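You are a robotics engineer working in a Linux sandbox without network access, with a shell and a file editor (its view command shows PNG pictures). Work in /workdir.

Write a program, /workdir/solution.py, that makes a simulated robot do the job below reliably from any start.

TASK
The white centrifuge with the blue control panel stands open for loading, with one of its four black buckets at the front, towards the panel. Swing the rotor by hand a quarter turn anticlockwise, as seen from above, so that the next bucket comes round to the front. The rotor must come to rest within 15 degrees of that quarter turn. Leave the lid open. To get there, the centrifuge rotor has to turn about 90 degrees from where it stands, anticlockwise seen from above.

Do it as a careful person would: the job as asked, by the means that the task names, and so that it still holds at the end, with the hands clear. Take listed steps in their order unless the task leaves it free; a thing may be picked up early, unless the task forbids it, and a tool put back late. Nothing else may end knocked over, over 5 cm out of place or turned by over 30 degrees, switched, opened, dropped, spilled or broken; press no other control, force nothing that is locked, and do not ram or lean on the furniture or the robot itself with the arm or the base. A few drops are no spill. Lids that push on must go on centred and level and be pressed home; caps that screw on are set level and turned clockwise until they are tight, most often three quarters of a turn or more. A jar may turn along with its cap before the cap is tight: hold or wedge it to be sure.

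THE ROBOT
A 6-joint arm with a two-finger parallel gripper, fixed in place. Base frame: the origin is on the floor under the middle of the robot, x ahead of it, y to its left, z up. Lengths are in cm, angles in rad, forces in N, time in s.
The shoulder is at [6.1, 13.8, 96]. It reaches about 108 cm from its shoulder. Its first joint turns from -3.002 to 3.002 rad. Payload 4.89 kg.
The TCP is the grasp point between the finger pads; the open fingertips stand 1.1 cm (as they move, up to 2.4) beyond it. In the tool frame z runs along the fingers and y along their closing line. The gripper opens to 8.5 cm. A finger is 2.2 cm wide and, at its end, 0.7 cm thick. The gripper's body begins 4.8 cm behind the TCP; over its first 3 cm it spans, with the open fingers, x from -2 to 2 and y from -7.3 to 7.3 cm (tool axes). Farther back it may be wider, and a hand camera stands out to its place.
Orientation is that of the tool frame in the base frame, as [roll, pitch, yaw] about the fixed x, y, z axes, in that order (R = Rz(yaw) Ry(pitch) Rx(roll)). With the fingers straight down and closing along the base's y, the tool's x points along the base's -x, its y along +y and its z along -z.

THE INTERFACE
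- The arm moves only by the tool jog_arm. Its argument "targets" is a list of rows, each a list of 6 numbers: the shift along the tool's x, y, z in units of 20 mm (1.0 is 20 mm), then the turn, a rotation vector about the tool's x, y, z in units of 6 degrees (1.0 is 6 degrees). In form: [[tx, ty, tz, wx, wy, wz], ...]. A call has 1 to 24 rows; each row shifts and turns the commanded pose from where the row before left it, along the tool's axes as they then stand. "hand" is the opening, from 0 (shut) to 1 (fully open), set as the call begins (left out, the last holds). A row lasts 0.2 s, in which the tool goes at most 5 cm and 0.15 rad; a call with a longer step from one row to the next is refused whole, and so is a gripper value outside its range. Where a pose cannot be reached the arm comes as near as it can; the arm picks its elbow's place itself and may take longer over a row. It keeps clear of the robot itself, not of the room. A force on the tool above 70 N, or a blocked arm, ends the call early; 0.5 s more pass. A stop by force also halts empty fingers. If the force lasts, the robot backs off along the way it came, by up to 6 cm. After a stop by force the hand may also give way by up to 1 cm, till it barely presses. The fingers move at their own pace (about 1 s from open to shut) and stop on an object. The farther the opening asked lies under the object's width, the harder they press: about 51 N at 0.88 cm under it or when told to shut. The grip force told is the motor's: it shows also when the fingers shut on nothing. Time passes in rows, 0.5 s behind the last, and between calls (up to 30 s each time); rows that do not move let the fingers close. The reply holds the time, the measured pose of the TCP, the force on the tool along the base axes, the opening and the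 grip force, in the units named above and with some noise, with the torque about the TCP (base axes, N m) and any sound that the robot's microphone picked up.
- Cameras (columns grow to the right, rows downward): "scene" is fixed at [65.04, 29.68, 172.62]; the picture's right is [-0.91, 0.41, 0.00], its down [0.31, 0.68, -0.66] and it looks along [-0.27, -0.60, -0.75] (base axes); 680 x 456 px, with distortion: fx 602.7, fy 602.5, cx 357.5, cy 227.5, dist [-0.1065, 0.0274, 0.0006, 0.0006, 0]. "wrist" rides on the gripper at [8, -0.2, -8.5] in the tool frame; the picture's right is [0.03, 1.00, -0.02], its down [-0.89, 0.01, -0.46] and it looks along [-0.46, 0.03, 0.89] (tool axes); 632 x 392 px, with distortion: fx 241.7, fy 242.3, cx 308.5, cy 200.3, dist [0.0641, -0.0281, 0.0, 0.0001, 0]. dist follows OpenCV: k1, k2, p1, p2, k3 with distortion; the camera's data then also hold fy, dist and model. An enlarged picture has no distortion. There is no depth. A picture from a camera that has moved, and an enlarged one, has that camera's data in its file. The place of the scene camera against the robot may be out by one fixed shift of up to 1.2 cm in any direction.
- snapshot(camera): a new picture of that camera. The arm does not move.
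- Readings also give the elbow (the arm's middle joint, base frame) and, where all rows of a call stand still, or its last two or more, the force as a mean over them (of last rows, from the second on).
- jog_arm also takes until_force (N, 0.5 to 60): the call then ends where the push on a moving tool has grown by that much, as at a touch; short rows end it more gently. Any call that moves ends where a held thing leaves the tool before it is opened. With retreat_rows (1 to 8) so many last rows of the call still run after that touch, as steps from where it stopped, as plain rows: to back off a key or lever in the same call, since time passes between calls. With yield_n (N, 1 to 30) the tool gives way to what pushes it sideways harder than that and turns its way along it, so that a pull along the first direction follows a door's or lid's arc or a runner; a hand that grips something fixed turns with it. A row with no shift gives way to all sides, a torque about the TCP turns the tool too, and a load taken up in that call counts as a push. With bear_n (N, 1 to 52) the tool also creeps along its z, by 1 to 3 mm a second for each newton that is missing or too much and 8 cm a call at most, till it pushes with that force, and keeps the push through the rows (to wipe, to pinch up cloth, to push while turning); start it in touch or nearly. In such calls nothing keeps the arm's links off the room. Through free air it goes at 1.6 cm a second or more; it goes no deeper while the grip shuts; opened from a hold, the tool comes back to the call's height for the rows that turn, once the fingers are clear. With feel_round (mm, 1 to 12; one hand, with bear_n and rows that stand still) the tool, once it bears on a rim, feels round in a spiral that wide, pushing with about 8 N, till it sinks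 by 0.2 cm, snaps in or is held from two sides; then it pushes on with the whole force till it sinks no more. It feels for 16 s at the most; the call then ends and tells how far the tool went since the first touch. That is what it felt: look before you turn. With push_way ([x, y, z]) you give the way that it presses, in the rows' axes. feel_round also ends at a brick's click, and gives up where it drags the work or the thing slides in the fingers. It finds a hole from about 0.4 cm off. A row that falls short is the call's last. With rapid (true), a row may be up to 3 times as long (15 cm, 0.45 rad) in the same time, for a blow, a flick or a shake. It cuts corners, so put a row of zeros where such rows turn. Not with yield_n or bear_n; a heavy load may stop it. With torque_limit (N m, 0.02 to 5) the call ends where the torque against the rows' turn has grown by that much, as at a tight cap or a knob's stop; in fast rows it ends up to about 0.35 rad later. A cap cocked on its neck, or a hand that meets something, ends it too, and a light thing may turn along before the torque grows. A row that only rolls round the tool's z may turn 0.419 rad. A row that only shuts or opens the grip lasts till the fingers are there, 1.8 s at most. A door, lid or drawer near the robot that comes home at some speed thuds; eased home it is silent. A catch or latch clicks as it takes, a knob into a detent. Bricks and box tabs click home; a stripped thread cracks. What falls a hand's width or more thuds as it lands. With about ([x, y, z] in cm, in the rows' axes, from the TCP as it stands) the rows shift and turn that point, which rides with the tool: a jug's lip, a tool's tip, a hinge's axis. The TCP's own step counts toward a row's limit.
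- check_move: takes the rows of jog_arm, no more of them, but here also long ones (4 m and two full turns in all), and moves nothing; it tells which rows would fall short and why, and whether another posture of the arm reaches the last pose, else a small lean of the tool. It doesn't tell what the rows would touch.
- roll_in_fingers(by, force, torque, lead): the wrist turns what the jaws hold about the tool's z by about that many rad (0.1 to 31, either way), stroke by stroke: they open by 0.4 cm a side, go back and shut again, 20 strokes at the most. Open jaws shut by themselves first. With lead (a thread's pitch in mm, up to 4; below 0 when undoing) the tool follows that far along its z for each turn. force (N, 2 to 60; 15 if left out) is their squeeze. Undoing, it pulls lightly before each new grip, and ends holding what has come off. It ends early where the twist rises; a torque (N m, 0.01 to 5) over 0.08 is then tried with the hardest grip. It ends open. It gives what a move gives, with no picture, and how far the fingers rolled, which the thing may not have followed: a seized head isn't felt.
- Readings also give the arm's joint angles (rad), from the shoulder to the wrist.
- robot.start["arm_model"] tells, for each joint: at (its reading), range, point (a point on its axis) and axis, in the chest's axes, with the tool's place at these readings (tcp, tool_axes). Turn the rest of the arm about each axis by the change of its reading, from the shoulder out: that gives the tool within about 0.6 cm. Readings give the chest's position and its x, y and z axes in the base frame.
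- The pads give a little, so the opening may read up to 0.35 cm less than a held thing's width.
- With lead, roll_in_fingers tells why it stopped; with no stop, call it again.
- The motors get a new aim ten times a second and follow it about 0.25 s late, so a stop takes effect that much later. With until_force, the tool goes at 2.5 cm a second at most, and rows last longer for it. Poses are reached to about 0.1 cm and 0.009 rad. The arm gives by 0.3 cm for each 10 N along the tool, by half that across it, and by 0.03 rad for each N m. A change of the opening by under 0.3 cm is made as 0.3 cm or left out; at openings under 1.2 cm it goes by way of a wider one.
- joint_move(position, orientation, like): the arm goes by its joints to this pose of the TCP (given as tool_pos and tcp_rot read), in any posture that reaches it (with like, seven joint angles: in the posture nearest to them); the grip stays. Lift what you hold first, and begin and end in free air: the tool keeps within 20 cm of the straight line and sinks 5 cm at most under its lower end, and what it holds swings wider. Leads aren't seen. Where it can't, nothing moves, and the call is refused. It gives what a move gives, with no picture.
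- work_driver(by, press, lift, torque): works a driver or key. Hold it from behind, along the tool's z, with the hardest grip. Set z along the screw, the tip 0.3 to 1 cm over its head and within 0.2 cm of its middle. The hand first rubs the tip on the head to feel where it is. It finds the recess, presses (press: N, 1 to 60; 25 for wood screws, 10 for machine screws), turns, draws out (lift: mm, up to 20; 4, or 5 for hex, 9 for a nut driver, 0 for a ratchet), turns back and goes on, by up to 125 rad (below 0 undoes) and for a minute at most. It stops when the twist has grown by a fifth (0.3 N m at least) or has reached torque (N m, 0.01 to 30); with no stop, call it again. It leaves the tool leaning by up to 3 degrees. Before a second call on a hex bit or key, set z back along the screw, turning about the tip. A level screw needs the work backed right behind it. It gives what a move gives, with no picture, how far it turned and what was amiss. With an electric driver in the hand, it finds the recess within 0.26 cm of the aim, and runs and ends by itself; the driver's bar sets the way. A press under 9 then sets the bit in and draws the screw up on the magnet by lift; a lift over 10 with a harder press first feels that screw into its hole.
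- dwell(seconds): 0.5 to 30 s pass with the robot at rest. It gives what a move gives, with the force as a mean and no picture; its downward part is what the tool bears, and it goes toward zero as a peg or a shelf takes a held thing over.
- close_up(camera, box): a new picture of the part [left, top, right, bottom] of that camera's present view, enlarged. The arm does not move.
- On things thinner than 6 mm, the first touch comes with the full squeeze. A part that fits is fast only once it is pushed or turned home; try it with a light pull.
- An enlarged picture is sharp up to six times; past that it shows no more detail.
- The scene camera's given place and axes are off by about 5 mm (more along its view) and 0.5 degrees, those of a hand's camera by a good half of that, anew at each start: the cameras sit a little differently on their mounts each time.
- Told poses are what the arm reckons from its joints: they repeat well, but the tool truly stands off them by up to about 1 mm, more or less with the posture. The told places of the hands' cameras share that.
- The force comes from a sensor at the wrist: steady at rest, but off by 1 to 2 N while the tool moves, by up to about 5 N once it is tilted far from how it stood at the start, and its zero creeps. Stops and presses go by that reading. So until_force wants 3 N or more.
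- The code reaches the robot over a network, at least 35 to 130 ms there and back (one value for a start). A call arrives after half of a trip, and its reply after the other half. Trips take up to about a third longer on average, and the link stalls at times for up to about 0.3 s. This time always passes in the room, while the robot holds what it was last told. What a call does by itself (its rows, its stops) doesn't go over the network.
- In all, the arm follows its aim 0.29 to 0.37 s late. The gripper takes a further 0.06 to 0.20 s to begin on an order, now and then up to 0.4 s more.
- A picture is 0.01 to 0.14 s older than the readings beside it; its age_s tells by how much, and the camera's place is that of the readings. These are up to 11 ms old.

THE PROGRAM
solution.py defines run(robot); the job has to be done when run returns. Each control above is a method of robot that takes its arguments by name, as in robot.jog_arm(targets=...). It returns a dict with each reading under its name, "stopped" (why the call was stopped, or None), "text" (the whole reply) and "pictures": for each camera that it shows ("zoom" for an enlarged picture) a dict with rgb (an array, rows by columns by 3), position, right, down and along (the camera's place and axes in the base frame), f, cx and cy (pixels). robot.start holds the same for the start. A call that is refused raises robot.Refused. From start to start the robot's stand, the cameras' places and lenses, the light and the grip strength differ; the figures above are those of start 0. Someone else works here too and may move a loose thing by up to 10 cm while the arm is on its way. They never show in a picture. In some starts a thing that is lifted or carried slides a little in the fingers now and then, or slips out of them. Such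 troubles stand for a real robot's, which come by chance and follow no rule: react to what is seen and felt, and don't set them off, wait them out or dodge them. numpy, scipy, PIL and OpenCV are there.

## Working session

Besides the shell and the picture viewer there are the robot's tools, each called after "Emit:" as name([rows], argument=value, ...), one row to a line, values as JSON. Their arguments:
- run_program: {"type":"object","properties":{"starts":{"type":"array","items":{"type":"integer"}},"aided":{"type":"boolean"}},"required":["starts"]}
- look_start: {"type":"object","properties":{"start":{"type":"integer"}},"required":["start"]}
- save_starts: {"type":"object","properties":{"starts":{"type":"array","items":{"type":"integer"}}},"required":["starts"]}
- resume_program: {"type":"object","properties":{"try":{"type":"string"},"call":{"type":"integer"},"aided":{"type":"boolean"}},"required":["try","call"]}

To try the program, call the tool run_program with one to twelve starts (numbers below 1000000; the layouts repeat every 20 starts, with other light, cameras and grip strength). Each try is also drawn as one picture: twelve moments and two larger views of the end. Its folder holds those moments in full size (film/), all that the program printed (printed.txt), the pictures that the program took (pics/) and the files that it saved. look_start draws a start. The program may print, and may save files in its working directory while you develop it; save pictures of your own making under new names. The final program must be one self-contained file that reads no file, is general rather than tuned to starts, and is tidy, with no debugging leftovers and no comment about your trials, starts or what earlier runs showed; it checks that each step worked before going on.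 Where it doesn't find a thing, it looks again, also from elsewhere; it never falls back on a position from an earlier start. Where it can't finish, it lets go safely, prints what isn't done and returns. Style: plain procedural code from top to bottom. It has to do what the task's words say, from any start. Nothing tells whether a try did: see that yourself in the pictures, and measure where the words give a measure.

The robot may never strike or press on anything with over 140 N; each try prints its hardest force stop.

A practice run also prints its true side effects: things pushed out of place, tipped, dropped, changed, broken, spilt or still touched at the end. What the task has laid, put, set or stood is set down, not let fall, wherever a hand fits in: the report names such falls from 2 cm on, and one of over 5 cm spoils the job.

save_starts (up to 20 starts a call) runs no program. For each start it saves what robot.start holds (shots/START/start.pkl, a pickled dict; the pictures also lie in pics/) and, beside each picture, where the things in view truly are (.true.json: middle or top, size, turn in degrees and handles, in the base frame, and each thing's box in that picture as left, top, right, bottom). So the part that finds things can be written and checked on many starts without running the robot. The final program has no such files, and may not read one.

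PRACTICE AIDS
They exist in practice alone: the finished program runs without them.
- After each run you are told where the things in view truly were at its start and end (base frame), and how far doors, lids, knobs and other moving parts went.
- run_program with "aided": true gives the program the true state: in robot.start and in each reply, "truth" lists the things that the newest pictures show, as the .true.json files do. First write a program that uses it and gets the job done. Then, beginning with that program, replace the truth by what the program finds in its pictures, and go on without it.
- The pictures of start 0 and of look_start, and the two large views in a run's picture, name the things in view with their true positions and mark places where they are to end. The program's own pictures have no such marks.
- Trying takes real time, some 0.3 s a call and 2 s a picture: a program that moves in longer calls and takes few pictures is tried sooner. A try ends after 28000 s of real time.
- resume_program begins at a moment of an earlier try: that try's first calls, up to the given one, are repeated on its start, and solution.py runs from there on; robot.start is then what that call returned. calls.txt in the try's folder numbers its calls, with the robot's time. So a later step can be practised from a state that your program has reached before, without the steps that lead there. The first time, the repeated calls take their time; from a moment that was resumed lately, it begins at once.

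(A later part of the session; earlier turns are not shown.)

View /workdir/pics/scene_0.png

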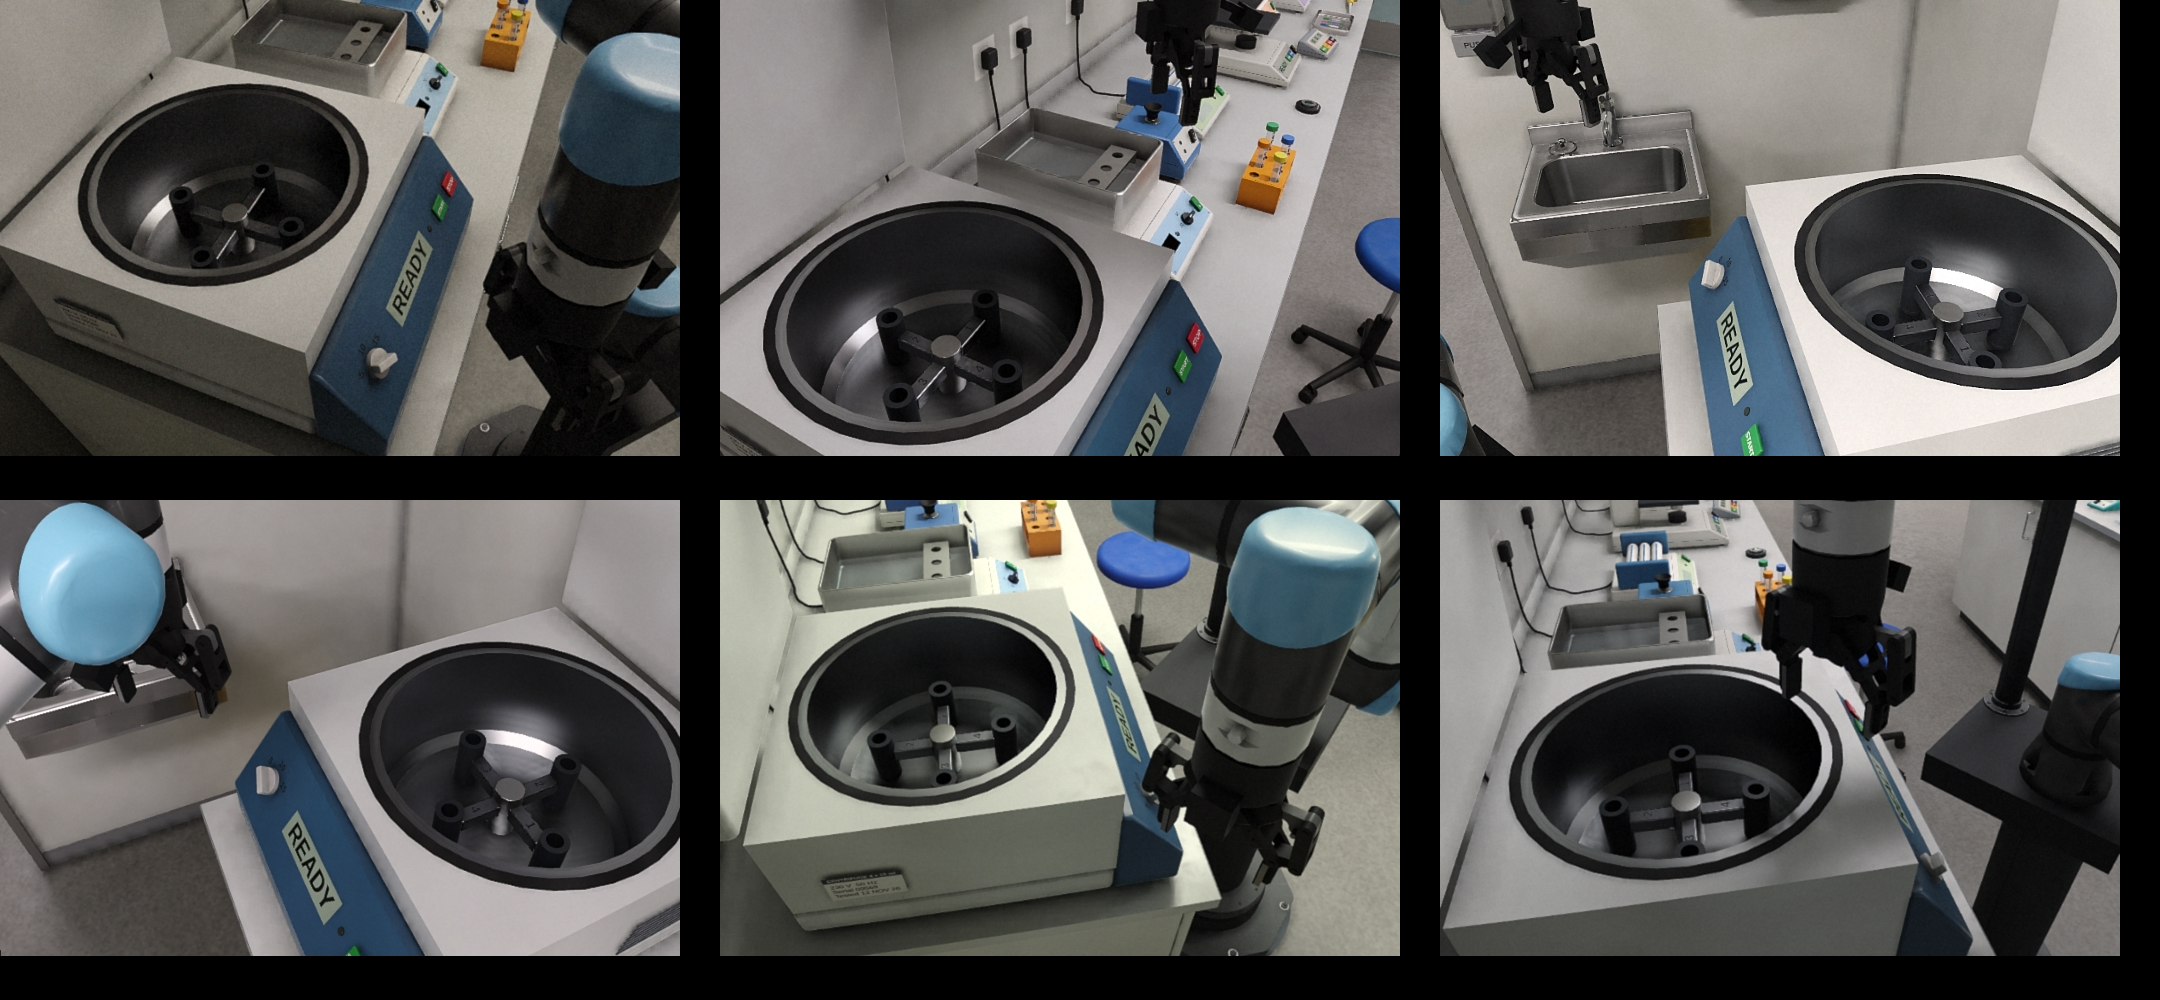

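View /workdir/pics/scene_1.png

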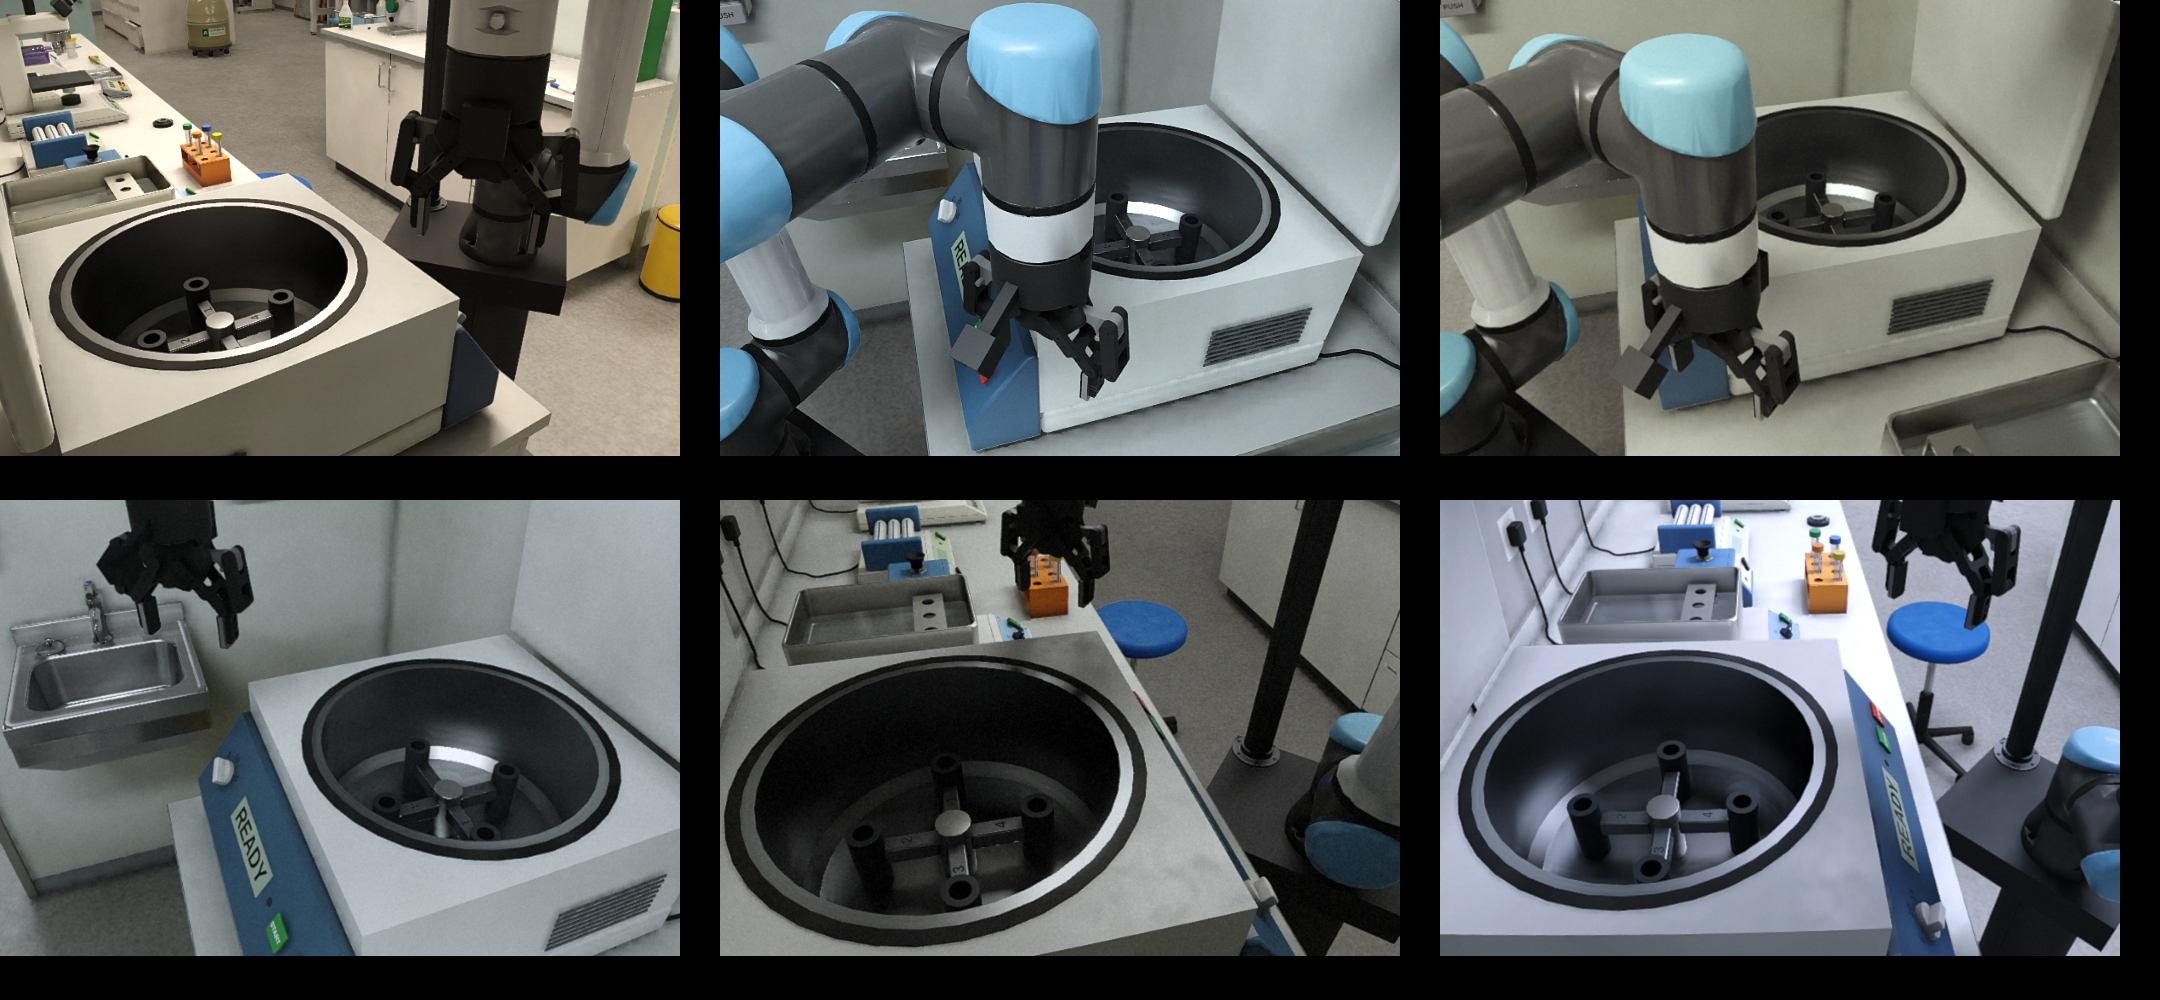

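View /workdir/pics/scene_2.png

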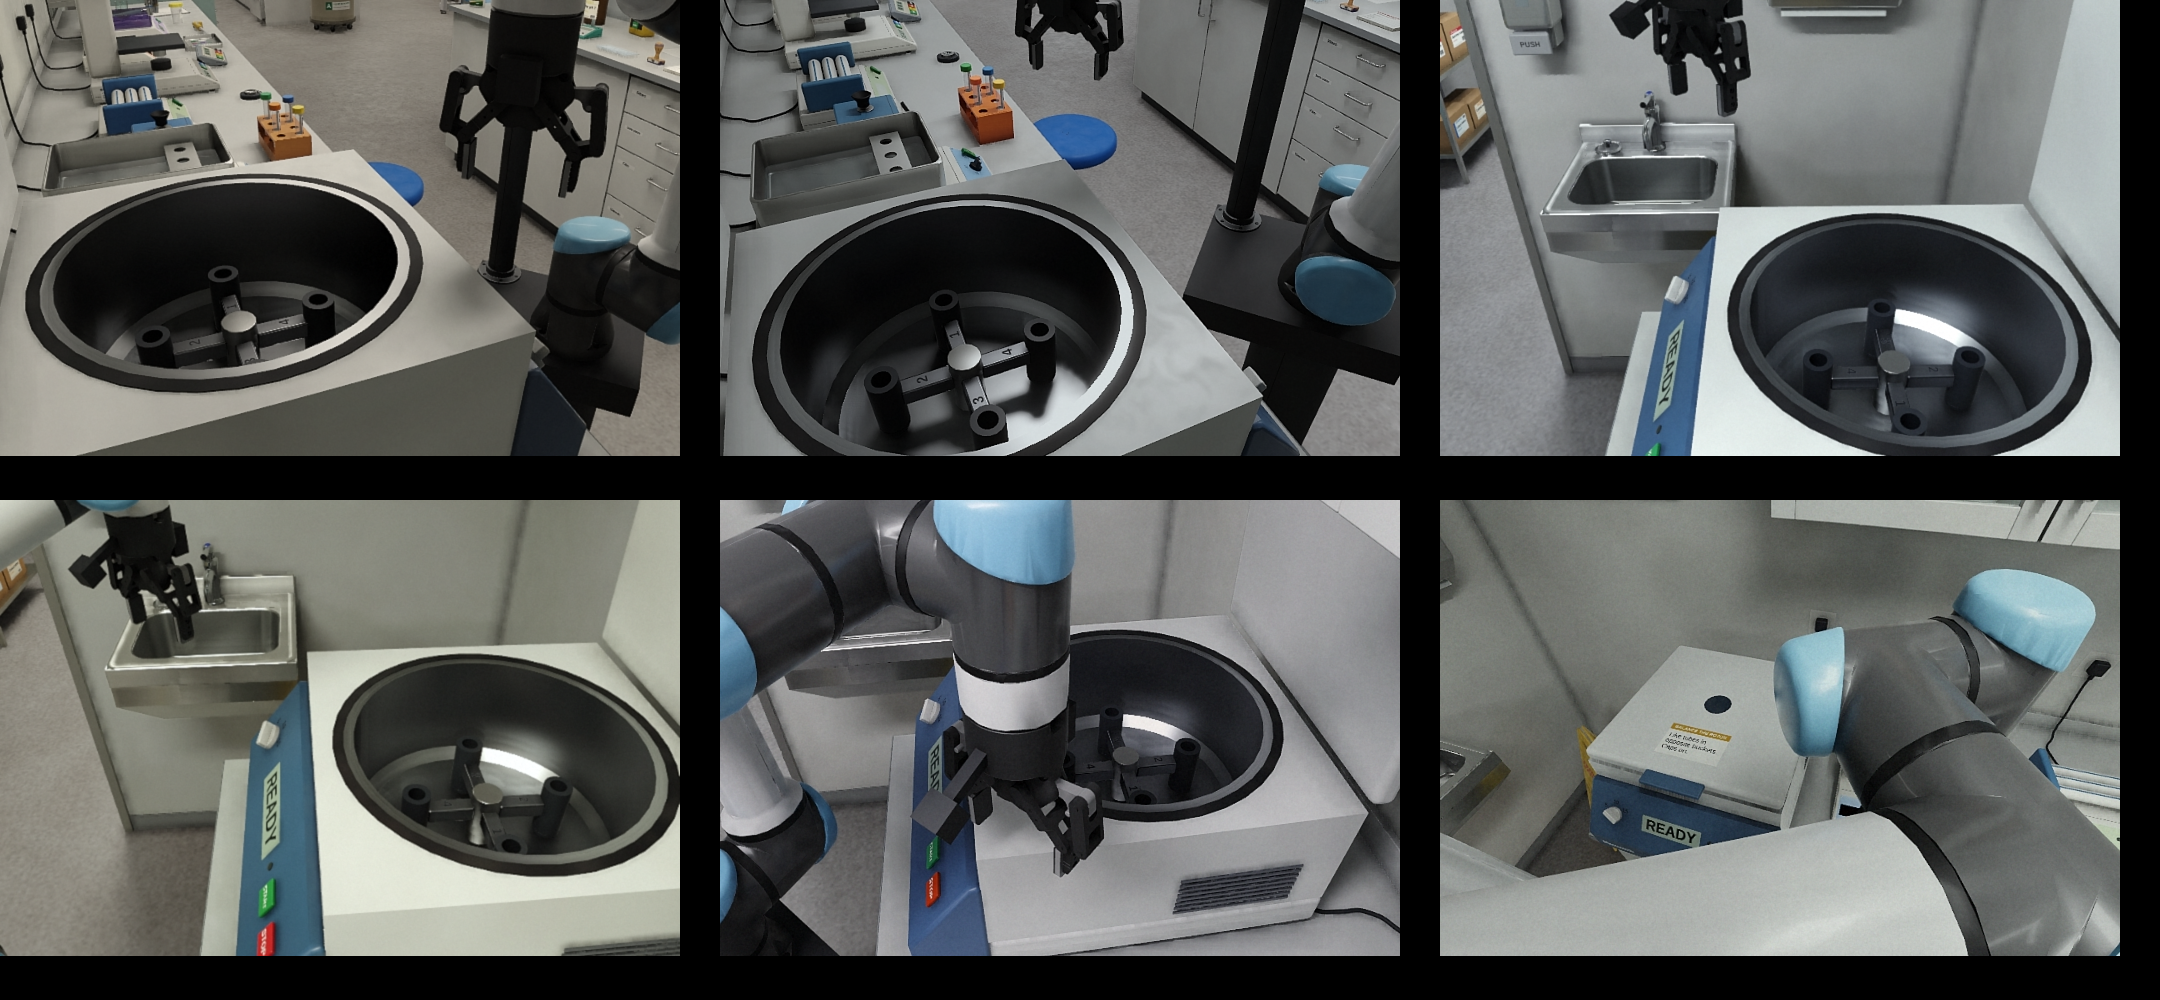

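```bash
cd /workdir; python3 -c "
import pickle,json,numpy as np
for i in range(20):
    d=pickle.load(open(f'shots/{i}/start.pkl','rb'))
    print(i,d['tool_pos'],d['tcp_rot'],d['joint angles'],d['pictures']['scene']['position'],d['pictures']['scene']['f'],d['chest position'], list(d['pictures']))
    T={}
    for c in ['scene','wrist']:
        for t in json.load(open(f'shots/{i}/pics/000_{c}.true.json'))['things']: T[t['name']]=t
    for n,t in T.items(): print('    ',n,t['centre'],t.get('pivot'),t.get('axis'),t.get('now'),t.get('shut_open'), t.get('handles'))
"
```

```text
0 [42.34, 13.25, 126.18] [3.142, 0.0, 3.141] [-0.003, -0.253, 0.0, 1.48, 1.227, 1.571, -0.003] [ 65.04  29.68 172.62] 602.7 [-0.01, -0.0, 95.99] ['scene', 'wrist']
     centrifuge rotor [58.4, -31.4, 105.9] [58.4, -31.4, 105.6] [0.0, 0.0, 1.0] -0.0 [0.0, 360.0] None
     centrifuge time dial [49.3, -1.6, 108.2] [49.8, -2.1, 107.7] [0.57, -0.56, -0.6] 0.0 [0.0, 120.0] [[49.0, -1.3, 108.6]]
     centrifuge start key [30.6, -21.1, 107.9] None [0.57, -0.56, -0.6] -0.0 [0.0, 0.3] [[30.5, -20.9, 108.1]]
     centrifuge stop key [26.9, -24.8, 107.9] None [0.57, -0.56, -0.6] -0.0 [0.0, 0.3] [[26.8, -24.7, 108.1]]
1 [29.52, -44.32, 119.24] [3.141, 0.0, -3.141] [-1.354, -0.012, 0.0, 1.457, 1.443, 1.569, -1.353] [ 60.99  17.07 151.4 ] 585.0 [0.02, 0.01, 96.0] ['scene', 'wrist']
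     centrifuge rotor [61.6, -28.6, 96.7] [61.6, -28.6, 96.4] [0.0, 0.0, 1.0] -0.0 [0.0, 360.0] None
     centrifuge stop key [32.7, -23.6, 98.5] None [0.59, -0.54, -0.6] -0.0 [0.0, 0.2] [[32.6, -23.5, 98.6]]
     water bath heat dial [18.9, -53.6, 92.3] [19.2, -53.8, 91.6] [0.36, -0.34, -0.87] -0.0 [0.0, 170.0] [[18.7, -53.4, 92.8]]
     centrifuge start key [36.0, -20.1, 98.5] None [0.59, -0.54, -0.6] -0.0 [0.0, 0.2] [[35.9, -19.9, 98.6]]
     water bath power switch [15.7, -57.2, 92.0] [15.8, -57.3, 92.0] [0.68, 0.73, 0.0] -11.0 [-11.0, 11.0] [[15.6, -57.0, 92.3]]
     water bath [33.3, -62.9, 94.2] None None None None None
     tube cap [-1.2, -65.3, 97.6] None None None None None
     centrifuge [58.6, -25.8, 97.1] None None None None None
     sample tube [-1.5, -60.0, 92.5] None None None None None
2 [38.8, 0.97, 128.76] [-3.141, 0.002, -3.14] [-0.391, -0.367, 0.0, 1.482, 1.117, 1.571, -0.393] [ -3.74 -59.36 158.73] 573.5 [-0.01, -0.0, 96.0] ['scene', 'wrist']
     centrifuge rotor [50.7, -48.8, 105.8] [50.7, -48.8, 105.5] [0.0, 0.0, 1.0] -0.0 [0.0, 360.0] None
     centrifuge time dial [41.6, -19.1, 108.1] [42.1, -19.5, 107.6] [0.57, -0.56, -0.6] 0.0 [0.0, 120.0] [[41.3, -18.7, 108.5]]
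3 [43.43, -3.68, 126.14] [3.141, 0.002, -3.14] [-0.464, -0.279, 0.0, 1.499, 1.22, 1.571, -0.464] [  4.1  -34.29 168.09] 596.8 [-0.01, 0.01, 95.99] ['scene', 'wrist']
     centrifuge rotor [54.9, -40.8, 105.7] [54.9, -40.8, 105.4] [0.0, 0.0, 1.0] -0.0 [0.0, 360.0] None
     centrifuge time dial [49.3, -10.5, 108.0] [49.8, -11.0, 107.5] [0.5, -0.62, -0.6] 0.0 [0.0, 120.0] [[49.1, -10.1, 108.3]]
     centrifuge start key [28.8, -27.6, 107.7] None [0.5, -0.62, -0.6] -0.0 [0.0, 0.3] [[28.7, -27.4, 107.8]]
     centrifuge [52.2, -37.3, 106.2] None None None None None
4 [60.29, 11.89, 111.95] [-3.142, 0.0, -3.141] [-0.028, 0.113, 0.0, 1.511, 1.625, 1.571, -0.028] [ 91.15  18.75 158.71] 596.8 [0.02, 0.01, 95.99] ['scene', 'wrist']
     centrifuge rotor [58.4, -26.9, 96.3] [58.4, -26.9, 96.0] [0.0, 0.0, 1.0] -0.0 [0.0, 360.0] None
     centrifuge time dial [49.1, 0.1, 98.4] [49.6, -0.4, 97.9] [0.59, -0.54, -0.6] 0.0 [0.0, 120.0] [[48.8, 0.3, 98.7]]
     centrifuge [55.4, -24.1, 96.7] None None None None None
     centrifuge start key [32.7, -18.4, 98.1] None [0.59, -0.54, -0.6] -0.0 [0.0, 0.2] [[32.5, -18.2, 98.2]]
5 [58.16, -13.88, 115.3] [3.141, 0.0, 3.141] [-0.511, 0.073, 0.0, 1.468, 1.541, 1.571, -0.511] [ 93.75  10.76 145.55] 573.5 [0.02, -0.01, 96.01] ['scene', 'wrist']
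     centrifuge rotor [64.9, -28.2, 96.0] [64.9, -28.2, 95.7] [0.0, 0.0, 1.0] -0.0 [0.0, 360.0] None
     centrifuge time dial [53.8, -2.4, 98.0] [54.3, -2.8, 97.6] [0.63, -0.5, -0.6] 0.0 [0.0, 120.0] [[53.5, -2.2, 98.3]]
     centrifuge [61.8, -25.7, 96.4] None None None None None
     centrifuge start key [39.1, -21.7, 97.7] None [0.63, -0.5, -0.6] -0.0 [0.0, 0.2] [[38.9, -21.6, 97.9]]
     centrifuge stop key [36.1, -25.5, 97.7] None [0.63, -0.5, -0.6] -0.0 [0.0, 0.2] [[35.9, -25.4, 97.9]]
     centrifuge lid [80.6, -40.7, 126.4] [80.1, -40.3, 106.8] [0.62, 0.78, 0.0] 88.0 [0.0, 88.0] [[80.5, -40.5, 147.0]]
6 [63.21, -0.5, 112.91] [3.142, 0.0, -3.141] [-0.244, 0.152, 0.0, 1.442, 1.593, 1.571, -0.244] [109.52   3.39 137.42] 579.2 [-0.0, -0.02, 96.02] ['scene', 'wrist']
     centrifuge rotor [61.4, -28.2, 92.0] [61.4, -28.2, 91.7] [0.0, 0.0, 1.0] -0.0 [0.0, 360.0] None
     centrifuge time dial [50.9, -2.6, 94.0] [51.4, -3.0, 93.5] [0.62, -0.51, -0.6] 0.0 [0.0, 120.0] [[50.6, -2.3, 94.3]]
     centrifuge [58.3, -25.6, 92.4] None None None None None
     centrifuge lid [76.6, -40.6, 121.9] [76.1, -40.2, 102.6] [0.63, 0.77, 0.0] 88.0 [0.0, 88.0] [[76.4, -40.5, 142.2]]
7 [18.72, -43.61, 122.62] [-3.138, 0.003, -3.14] [-1.588, -0.115, 0.0, 1.466, 1.353, 1.567, -1.59] [ -7.24 -61.39 163.47] 573.5 [0.03, -0.01, 96.0] ['scene', 'wrist']
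     centrifuge rotor [56.0, -36.9, 104.9] [56.0, -36.9, 104.6] [0.0, 0.0, 1.0] -0.0 [0.0, 360.0] None
     centrifuge stop key [24.7, -31.4, 106.9] None [0.59, -0.54, -0.6] -0.0 [0.0, 0.3] [[24.6, -31.2, 107.0]]
     centrifuge start key [28.3, -27.6, 106.9] None [0.59, -0.54, -0.6] -0.0 [0.0, 0.3] [[28.1, -27.4, 107.0]]
     water bath heat dial [9.7, -63.8, 100.2] [10.0, -64.1, 99.4] [0.36, -0.34, -0.87] -0.0 [0.0, 170.0] [[9.5, -63.6, 100.7]]
     water bath power switch [6.3, -67.7, 99.9] [6.3, -67.8, 99.8] [0.68, 0.73, 0.0] -11.0 [-11.0, 11.0] [[6.1, -67.6, 100.2]]
     water bath [25.2, -73.9, 102.2] None None None None None
     centrifuge [52.7, -33.8, 105.4] None None None None None
8 [16.38, -44.52, 121.51] [-3.14, 0.0, -3.14] [-1.639, -0.113, 0.0, 1.492, 1.381, 1.571, -1.641] [ -6.84 -66.33 164.36] 567.8 [-0.01, -0.0, 96.02] ['scene', 'wrist']
     centrifuge rotor [58.4, -32.6, 106.0] [58.4, -32.6, 105.7] [0.0, 0.0, 1.0] -0.0 [0.0, 360.0] None
     centrifuge stop key [26.7, -27.6, 108.0] None [0.6, -0.53, -0.6] -0.0 [0.0, 0.3] [[26.5, -27.5, 108.1]]
     water bath heat dial [12.1, -60.6, 101.2] [12.4, -60.9, 100.5] [0.37, -0.33, -0.87] -0.0 [0.0, 170.0] [[11.9, -60.4, 101.7]]
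     centrifuge start key [30.2, -23.7, 108.0] None [0.6, -0.53, -0.6] -0.0 [0.0, 0.3] [[30.1, -23.5, 108.1]]
     water bath power switch [8.7, -64.6, 100.9] [8.7, -64.7, 100.9] [0.67, 0.74, 0.0] -11.0 [-11.0, 11.0] [[8.5, -64.4, 101.3]]
     water bath [27.9, -70.5, 103.3] None None None None None
     centrifuge [55.0, -29.6, 106.5] None None None None None
9 [49.35, -9.18, 117.79] [3.142, 0.0, -3.14] [-0.517, -0.159, 0.0, 1.627, 1.468, 1.571, -0.517] [  3.64 -41.73 147.3 ] 573.5 [0.0, -0.01, 95.99] ['scene', 'wrist']
     centrifuge rotor [55.5, -37.8, 95.6] [55.5, -37.8, 95.3] [0.0, 0.0, 1.0] -0.0 [0.0, 360.0] None
     centrifuge time dial [50.0, -10.3, 97.7] [50.4, -10.8, 97.2] [0.51, -0.61, -0.6] 0.0 [0.0, 120.0] [[49.7, -10.0, 98.0]]
     centrifuge start key [31.6, -26.1, 97.4] None [0.51, -0.61, -0.6] -0.0 [0.0, 0.2] [[31.5, -26.0, 97.5]]
     centrifuge [53.0, -34.7, 96.0] None None None None None
     centrifuge stop key [28.0, -29.2, 97.4] None [0.51, -0.61, -0.6] -0.0 [0.0, 0.2] [[27.8, -29.0, 97.5]]
10 [23.26, -42.7, 119.6] [-3.14, 0.0, 3.141] [-1.482, -0.112, 0.0, 1.541, 1.429, 1.571, -1.482] [ 82.15  -6.25 152.26] 573.5 [0.01, 0.03, 96.01] ['scene', 'wrist']
     centrifuge rotor [53.7, -36.0, 104.2] [53.7, -36.0, 103.9] [0.0, 0.0, 1.0] -0.0 [0.0, 360.0] None
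     centrifuge stop key [22.8, -29.1, 106.2] None [0.56, -0.57, -0.6] -0.0 [0.0, 0.3] [[22.7, -29.0, 106.3]]
     centrifuge start key [26.5, -25.5, 106.2] None [0.56, -0.57, -0.6] -0.0 [0.0, 0.3] [[26.4, -25.3, 106.3]]
     water bath heat dial [6.4, -60.7, 99.5] [6.7, -61.0, 98.8] [0.35, -0.35, -0.87] -0.0 [0.0, 170.0] [[6.2, -60.5, 100.0]]
     centrifuge [50.6, -32.8, 104.7] None None None None None
     water bath power switch [2.8, -64.4, 99.2] [2.8, -64.5, 99.1] [0.71, 0.7, 0.0] -11.0 [-11.0, 11.0] [[2.6, -64.2, 99.5]]
     water bath [21.4, -71.4, 101.5] None None None None None
     centrifuge time dial [45.1, -6.5, 106.5] [45.6, -7.0, 106.0] [0.56, -0.57, -0.6] 0.0 [0.0, 120.0] [[44.8, -6.2, 106.8]]
11 [35.19, -16.3, 129.64] [3.142, 0.0, 3.14] [-0.92, -0.342, 0.0, 1.44, 1.098, 1.571, -0.92] [ 84.01  10.58 157.7 ] 596.8 [0.01, 0.01, 96.0] ['scene', 'wrist']
     centrifuge rotor [61.3, -30.9, 105.5] [61.3, -30.9, 105.1] [0.0, 0.0, 1.0] -0.0 [0.0, 360.0] None
     centrifuge start key [33.6, -21.2, 107.4] None [0.58, -0.55, -0.6] -0.0 [0.0, 0.3] [[33.4, -21.1, 107.6]]
     centrifuge stop key [30.0, -25.0, 107.4] None [0.58, -0.55, -0.6] -0.0 [0.0, 0.3] [[29.8, -24.9, 107.6]]
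     centrifuge time dial [51.7, -1.6, 107.7] [52.2, -2.0, 107.2] [0.58, -0.55, -0.6] 0.0 [0.0, 120.0] [[51.4, -1.2, 108.1]]
     centrifuge [58.0, -27.9, 105.9] None None None None None
12 [46.82, -7.32, 127.15] [3.142, 0.0, -3.141] [-0.506, -0.178, 0.0, 1.398, 1.218, 1.571, -0.506] [ 99.     1.44 150.39] 602.7 [-0.0, 0.01, 95.99] ['scene', 'wrist']
     centrifuge rotor [59.0, -32.1, 106.8] [59.0, -32.1, 106.4] [0.0, 0.0, 1.0] -0.0 [0.0, 360.0] None
     centrifuge time dial [49.3, -2.6, 109.1] [49.8, -3.0, 108.6] [0.58, -0.55, -0.6] 0.0 [0.0, 120.0] [[49.0, -2.2, 109.4]]
     centrifuge start key [31.1, -22.5, 108.8] None [0.58, -0.55, -0.6] -0.0 [0.0, 0.3] [[30.9, -22.3, 108.9]]
     centrifuge [55.8, -29.1, 107.2] None None None None None
13 [17.51, -42.21, 116.53] [-3.138, 0.0, -3.141] [-1.616, -0.178, 0.0, 1.676, 1.501, 1.571, -1.614] [ 86.54 -13.04 147.22] 562.2 [-0.01, 0.0, 95.99] ['scene', 'wrist']
     centrifuge rotor [56.3, -36.9, 97.7] [56.3, -36.9, 97.4] [0.0, 0.0, 1.0] -0.0 [0.0, 360.0] None
     centrifuge stop key [27.2, -31.8, 99.5] None [0.59, -0.54, -0.6] -0.0 [0.0, 0.2] [[27.1, -31.6, 99.7]]
     water bath heat dial [13.2, -61.9, 93.3] [13.5, -62.2, 92.6] [0.36, -0.34, -0.87] 0.0 [0.0, 170.0] [[13.0, -61.8, 93.7]]
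     water bath power switch [10.0, -65.6, 93.0] [10.0, -65.6, 92.9] [0.68, 0.73, 0.0] -11.0 [-11.0, 11.0] [[9.8, -65.4, 93.3]]
     tube cap [-7.2, -73.7, 99.4] None None None None None
     water bath [27.6, -71.4, 95.2] None None None None None
     centrifuge [53.3, -34.1, 98.1] None None None None None
     sample tube [-7.4, -68.3, 93.9] None None None None None
14 [56.03, -4.63, 121.02] [3.141, -0.002, 3.141] [-0.361, -0.003, 0.0, 1.403, 1.398, 1.571, -0.361] [ 17.58 -57.75 145.69] 579.2 [0.0, -0.0, 96.01] ['scene', 'wrist']
     centrifuge rotor [56.7, -34.7, 96.4] [56.7, -34.7, 96.1] [0.0, 0.0, 1.0] -0.0 [0.0, 360.0] None
     centrifuge time dial [47.5, -8.0, 98.5] [47.9, -8.5, 98.0] [0.59, -0.54, -0.6] 0.0 [0.0, 120.0] [[47.2, -7.8, 98.8]]
     centrifuge [53.7, -31.9, 96.8] None None None None None
     centrifuge start key [31.3, -26.3, 98.2] None [0.59, -0.54, -0.6] -0.0 [0.0, 0.2] [[31.2, -26.2, 98.3]]
15 [46.91, 7.33, 126.53] [3.14, 0.002, -3.142] [-0.152, -0.183, 0.0, 1.417, 1.236, 1.569, -0.152] [  6.12 -50.38 162.39] 567.8 [0.01, -0.0, 95.99] ['scene', 'wrist']
     centrifuge rotor [58.1, -36.6, 108.1] [58.1, -36.6, 107.8] [0.0, 0.0, 1.0] -0.0 [0.0, 360.0] None
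     centrifuge time dial [51.7, -5.6, 110.5] [52.2, -6.1, 109.9] [0.51, -0.61, -0.6] 0.0 [0.0, 120.0] [[51.4, -5.2, 110.8]]
     centrifuge start key [31.0, -23.5, 110.1] None [0.51, -0.61, -0.6] -0.0 [0.0, 0.3] [[30.9, -23.4, 110.3]]
     centrifuge stop key [26.9, -27.0, 110.1] None [0.51, -0.61, -0.6] -0.0 [0.0, 0.3] [[26.8, -26.8, 110.3]]
16 [25.22, -40.17, 124.11] [3.141, 0.0, 3.141] [-1.431, -0.127, 0.0, 1.436, 1.309, 1.571, -1.431] [  1.28 -60.85 165.04] 585.0 [0.01, -0.03, 96.0] ['scene', 'wrist']
     centrifuge rotor [54.6, -34.3, 104.5] [54.6, -34.3, 104.2] [0.0, 0.0, 1.0] -0.0 [0.0, 360.0] None
     centrifuge stop key [23.5, -27.8, 106.5] None [0.57, -0.56, -0.6] -0.0 [0.0, 0.3] [[23.3, -27.7, 106.6]]
     centrifuge start key [27.1, -24.1, 106.5] None [0.57, -0.56, -0.6] -0.0 [0.0, 0.3] [[27.0, -24.0, 106.6]]
     centrifuge [51.5, -31.2, 105.0] None None None None None
     water bath [22.6, -70.5, 101.8] None None None None None
     centrifuge time dial [45.6, -4.8, 106.8] [46.1, -5.3, 106.3] [0.57, -0.56, -0.6] 0.0 [0.0, 120.0] [[45.3, -4.5, 107.2]]
17 [9.4, -44.44, 110.97] [3.14, 0.0, 3.142] [-1.799, -0.155, 0.0, 1.798, 1.641, 1.571, -1.799] [ -0.68 -21.22 149.41] 324.3 [-0.02, 0.01, 96.01] ['scene', 'wrist']
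     centrifuge stop key [20.9, -29.3, 92.9] None [0.57, -0.56, -0.6] -0.0 [0.0, 0.2] [[20.8, -29.2, 93.1]]
     water bath heat dial [16.2, -59.5, 87.0] [16.5, -59.8, 86.3] [0.36, -0.34, -0.87] 0.0 [0.0, 170.0] [[16.1, -59.3, 87.4]]
     centrifuge start key [24.2, -26.0, 92.9] None [0.57, -0.56, -0.6] -0.0 [0.0, 0.2] [[24.0, -25.9, 93.1]]
     tube cap [-7.6, -73.6, 92.0] None None None None None
     water bath power switch [13.1, -63.0, 86.7] [13.2, -63.0, 86.6] [0.69, 0.72, 0.0] -11.0 [-11.0, 11.0] [[13.0, -62.8, 87.0]]
     sample tube [-7.6, -73.6, 87.2] None None None None None
     orange tube rack [-5.3, -68.8, 84.5] None None None None None
     centrifuge lid [48.4, -35.0, 103.1] [61.9, -48.4, 101.8] [0.71, 0.71, 0.0] -0.0 [0.0, 88.0] [[34.1, -20.8, 103.5]]
     water bath [29.9, -68.7, 88.8] None None None None None
     vortex mixer power switch [5.6, -81.2, 88.2] [5.7, -81.3, 88.1] [0.69, 0.72, 0.0] -11.0 [-11.0, 11.0] [[5.4, -81.0, 88.3]]
18 [38.42, -27.8, 127.21] [3.14, 0.0, -3.141] [-1.028, -0.148, 0.0, 1.37, 1.22, 1.569, -1.03] [ 80.24  13.95 149.68] 579.2 [-0.0, 0.01, 96.01] ['scene', 'wrist']
     centrifuge rotor [57.0, -31.7, 107.0] [57.0, -31.7, 106.7] [0.0, 0.0, 1.0] -0.0 [0.0, 360.0] None
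     centrifuge start key [28.7, -22.0, 109.0] None [0.58, -0.55, -0.6] -0.0 [0.0, 0.3] [[28.5, -21.9, 109.2]]
     centrifuge stop key [25.0, -26.0, 109.0] None [0.58, -0.55, -0.6] -0.0 [0.0, 0.3] [[24.9, -25.8, 109.2]]
     centrifuge [53.7, -28.6, 107.5] None None None None None
     centrifuge time dial [47.0, -1.8, 109.3] [47.5, -2.3, 108.8] [0.58, -0.55, -0.6] 0.0 [0.0, 120.0] [[46.7, -1.5, 109.7]]
     centrifuge lid [73.4, -47.1, 141.1] [72.9, -46.6, 119.2] [0.68, 0.73, 0.0] 88.0 [0.0, 88.0] [[73.2, -46.9, 164.3]]
19 [54.06, -5.05, 114.15] [-3.14, 0.0, -3.138] [-0.386, -0.065, 0.0, 1.637, 1.573, 1.573, -0.389] [  5.06 -40.53 143.55] 573.5 [-0.01, -0.01, 95.99] ['scene', 'wrist']
     centrifuge rotor [59.4, -31.2, 98.4] [59.4, -31.2, 98.0] [0.0, 0.0, 1.0] -0.0 [0.0, 360.0] None
     centrifuge time dial [50.4, -3.9, 100.5] [50.9, -4.3, 100.0] [0.58, -0.55, -0.6] 0.0 [0.0, 120.0] [[50.1, -3.6, 100.8]]
     centrifuge [56.4, -28.4, 98.8] None None None None None
     centrifuge start key [33.6, -22.2, 100.2] None [0.58, -0.55, -0.6] -0.0 [0.0, 0.2] [[33.4, -22.1, 100.3]]
```

View /workdir/pics/scene_3.png

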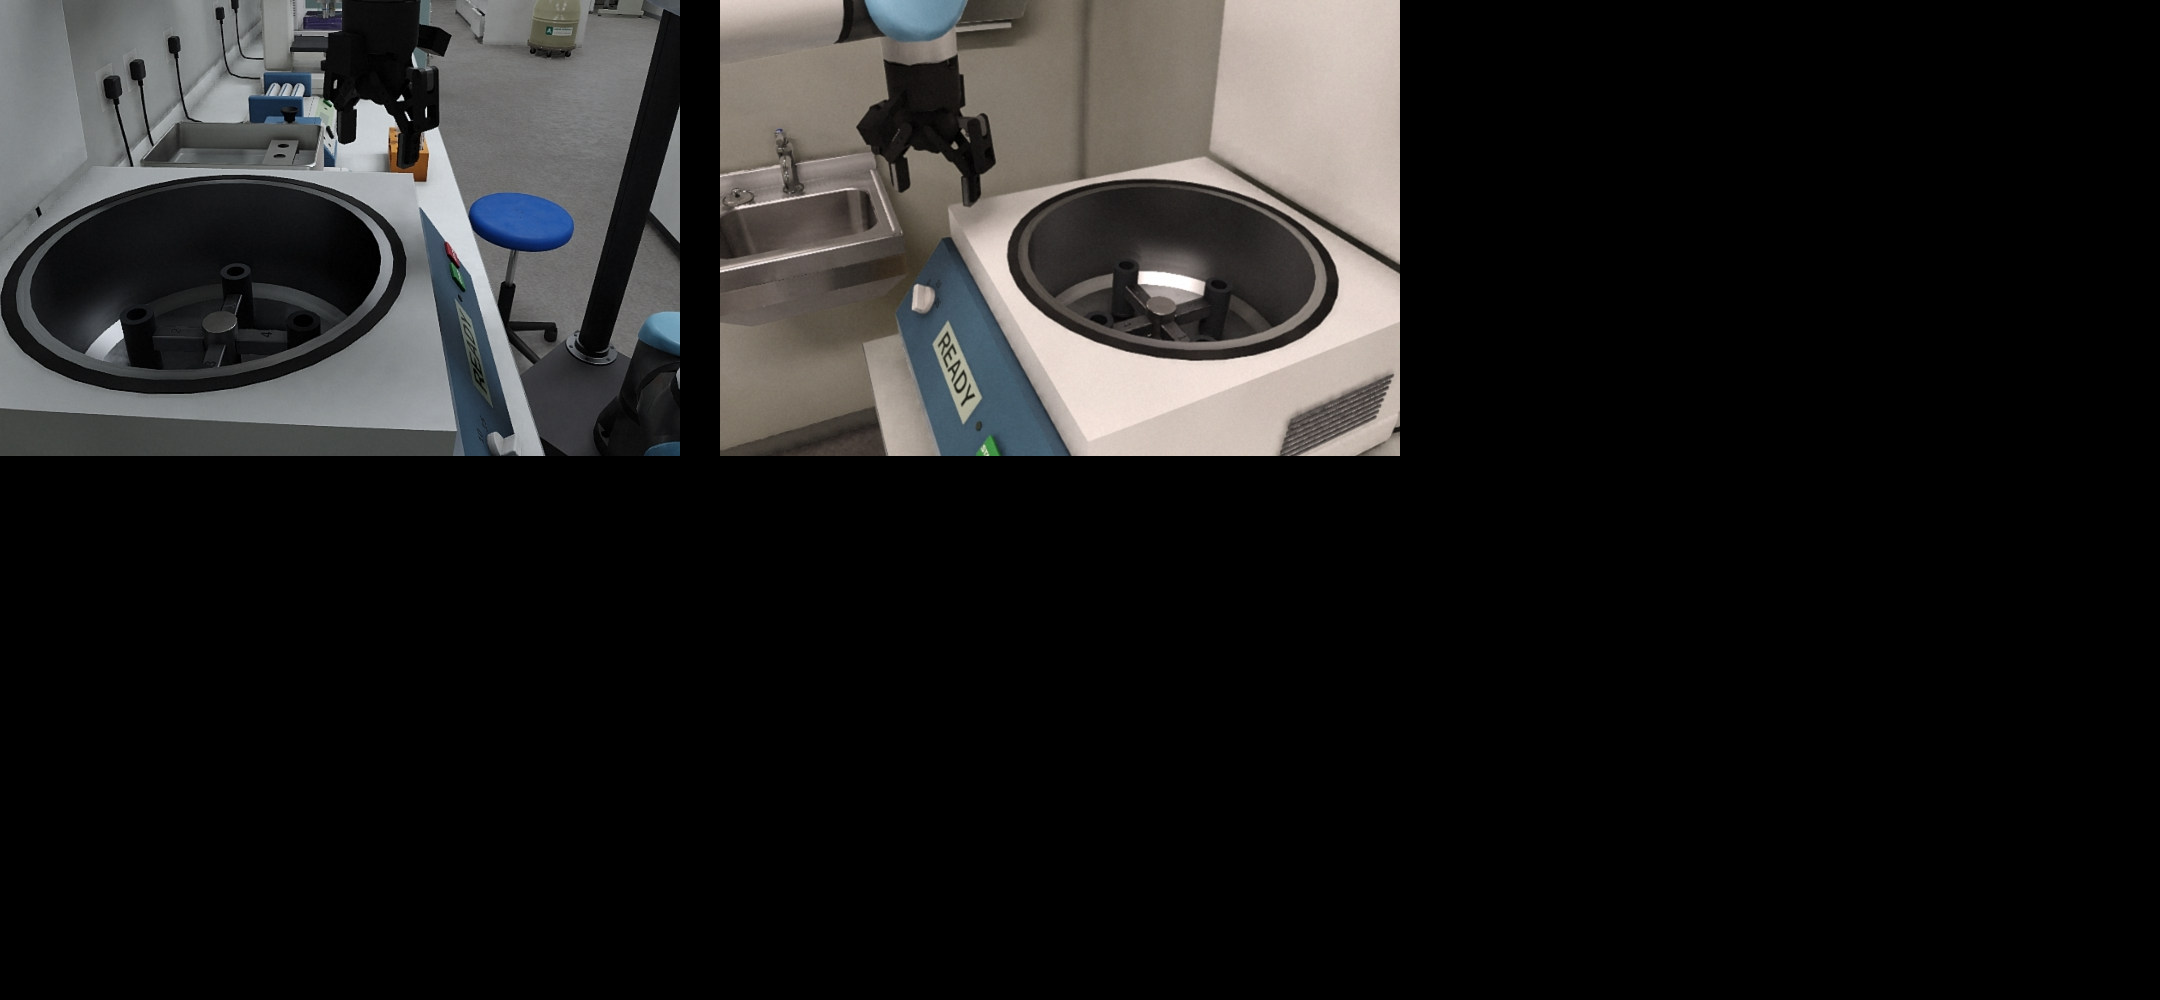

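Emit:
look_start(start=17)

```text
time: 0.0
tool_pos: [9.4, -44.44, 110.97]
tcp_rot: [3.14, 0.0, 3.142]
contact_force: [0.0, 0.0, 0.0]
moment: [0.0, 0.0, 0.0]
grip_width: 8.51
finger_force: 0.1
joint angles: [-1.799, -0.155, 0.0, 1.798, 1.641, 1.571, -1.799]
elbow: [8.2, 6.19, 137.99]
chest position: [-0.02, 0.01, 96.01]
chest axes: [[1.0, 0.0, 0.0], [0.0, 1.0, 0.0], [0.0, 0.0, 1.0]]
head pan, tilt: [-0.49, 0.829]
pictures: runs/003_start17/pics/000_scene.png, runs/003_start17/pics/000_wrist.png
```

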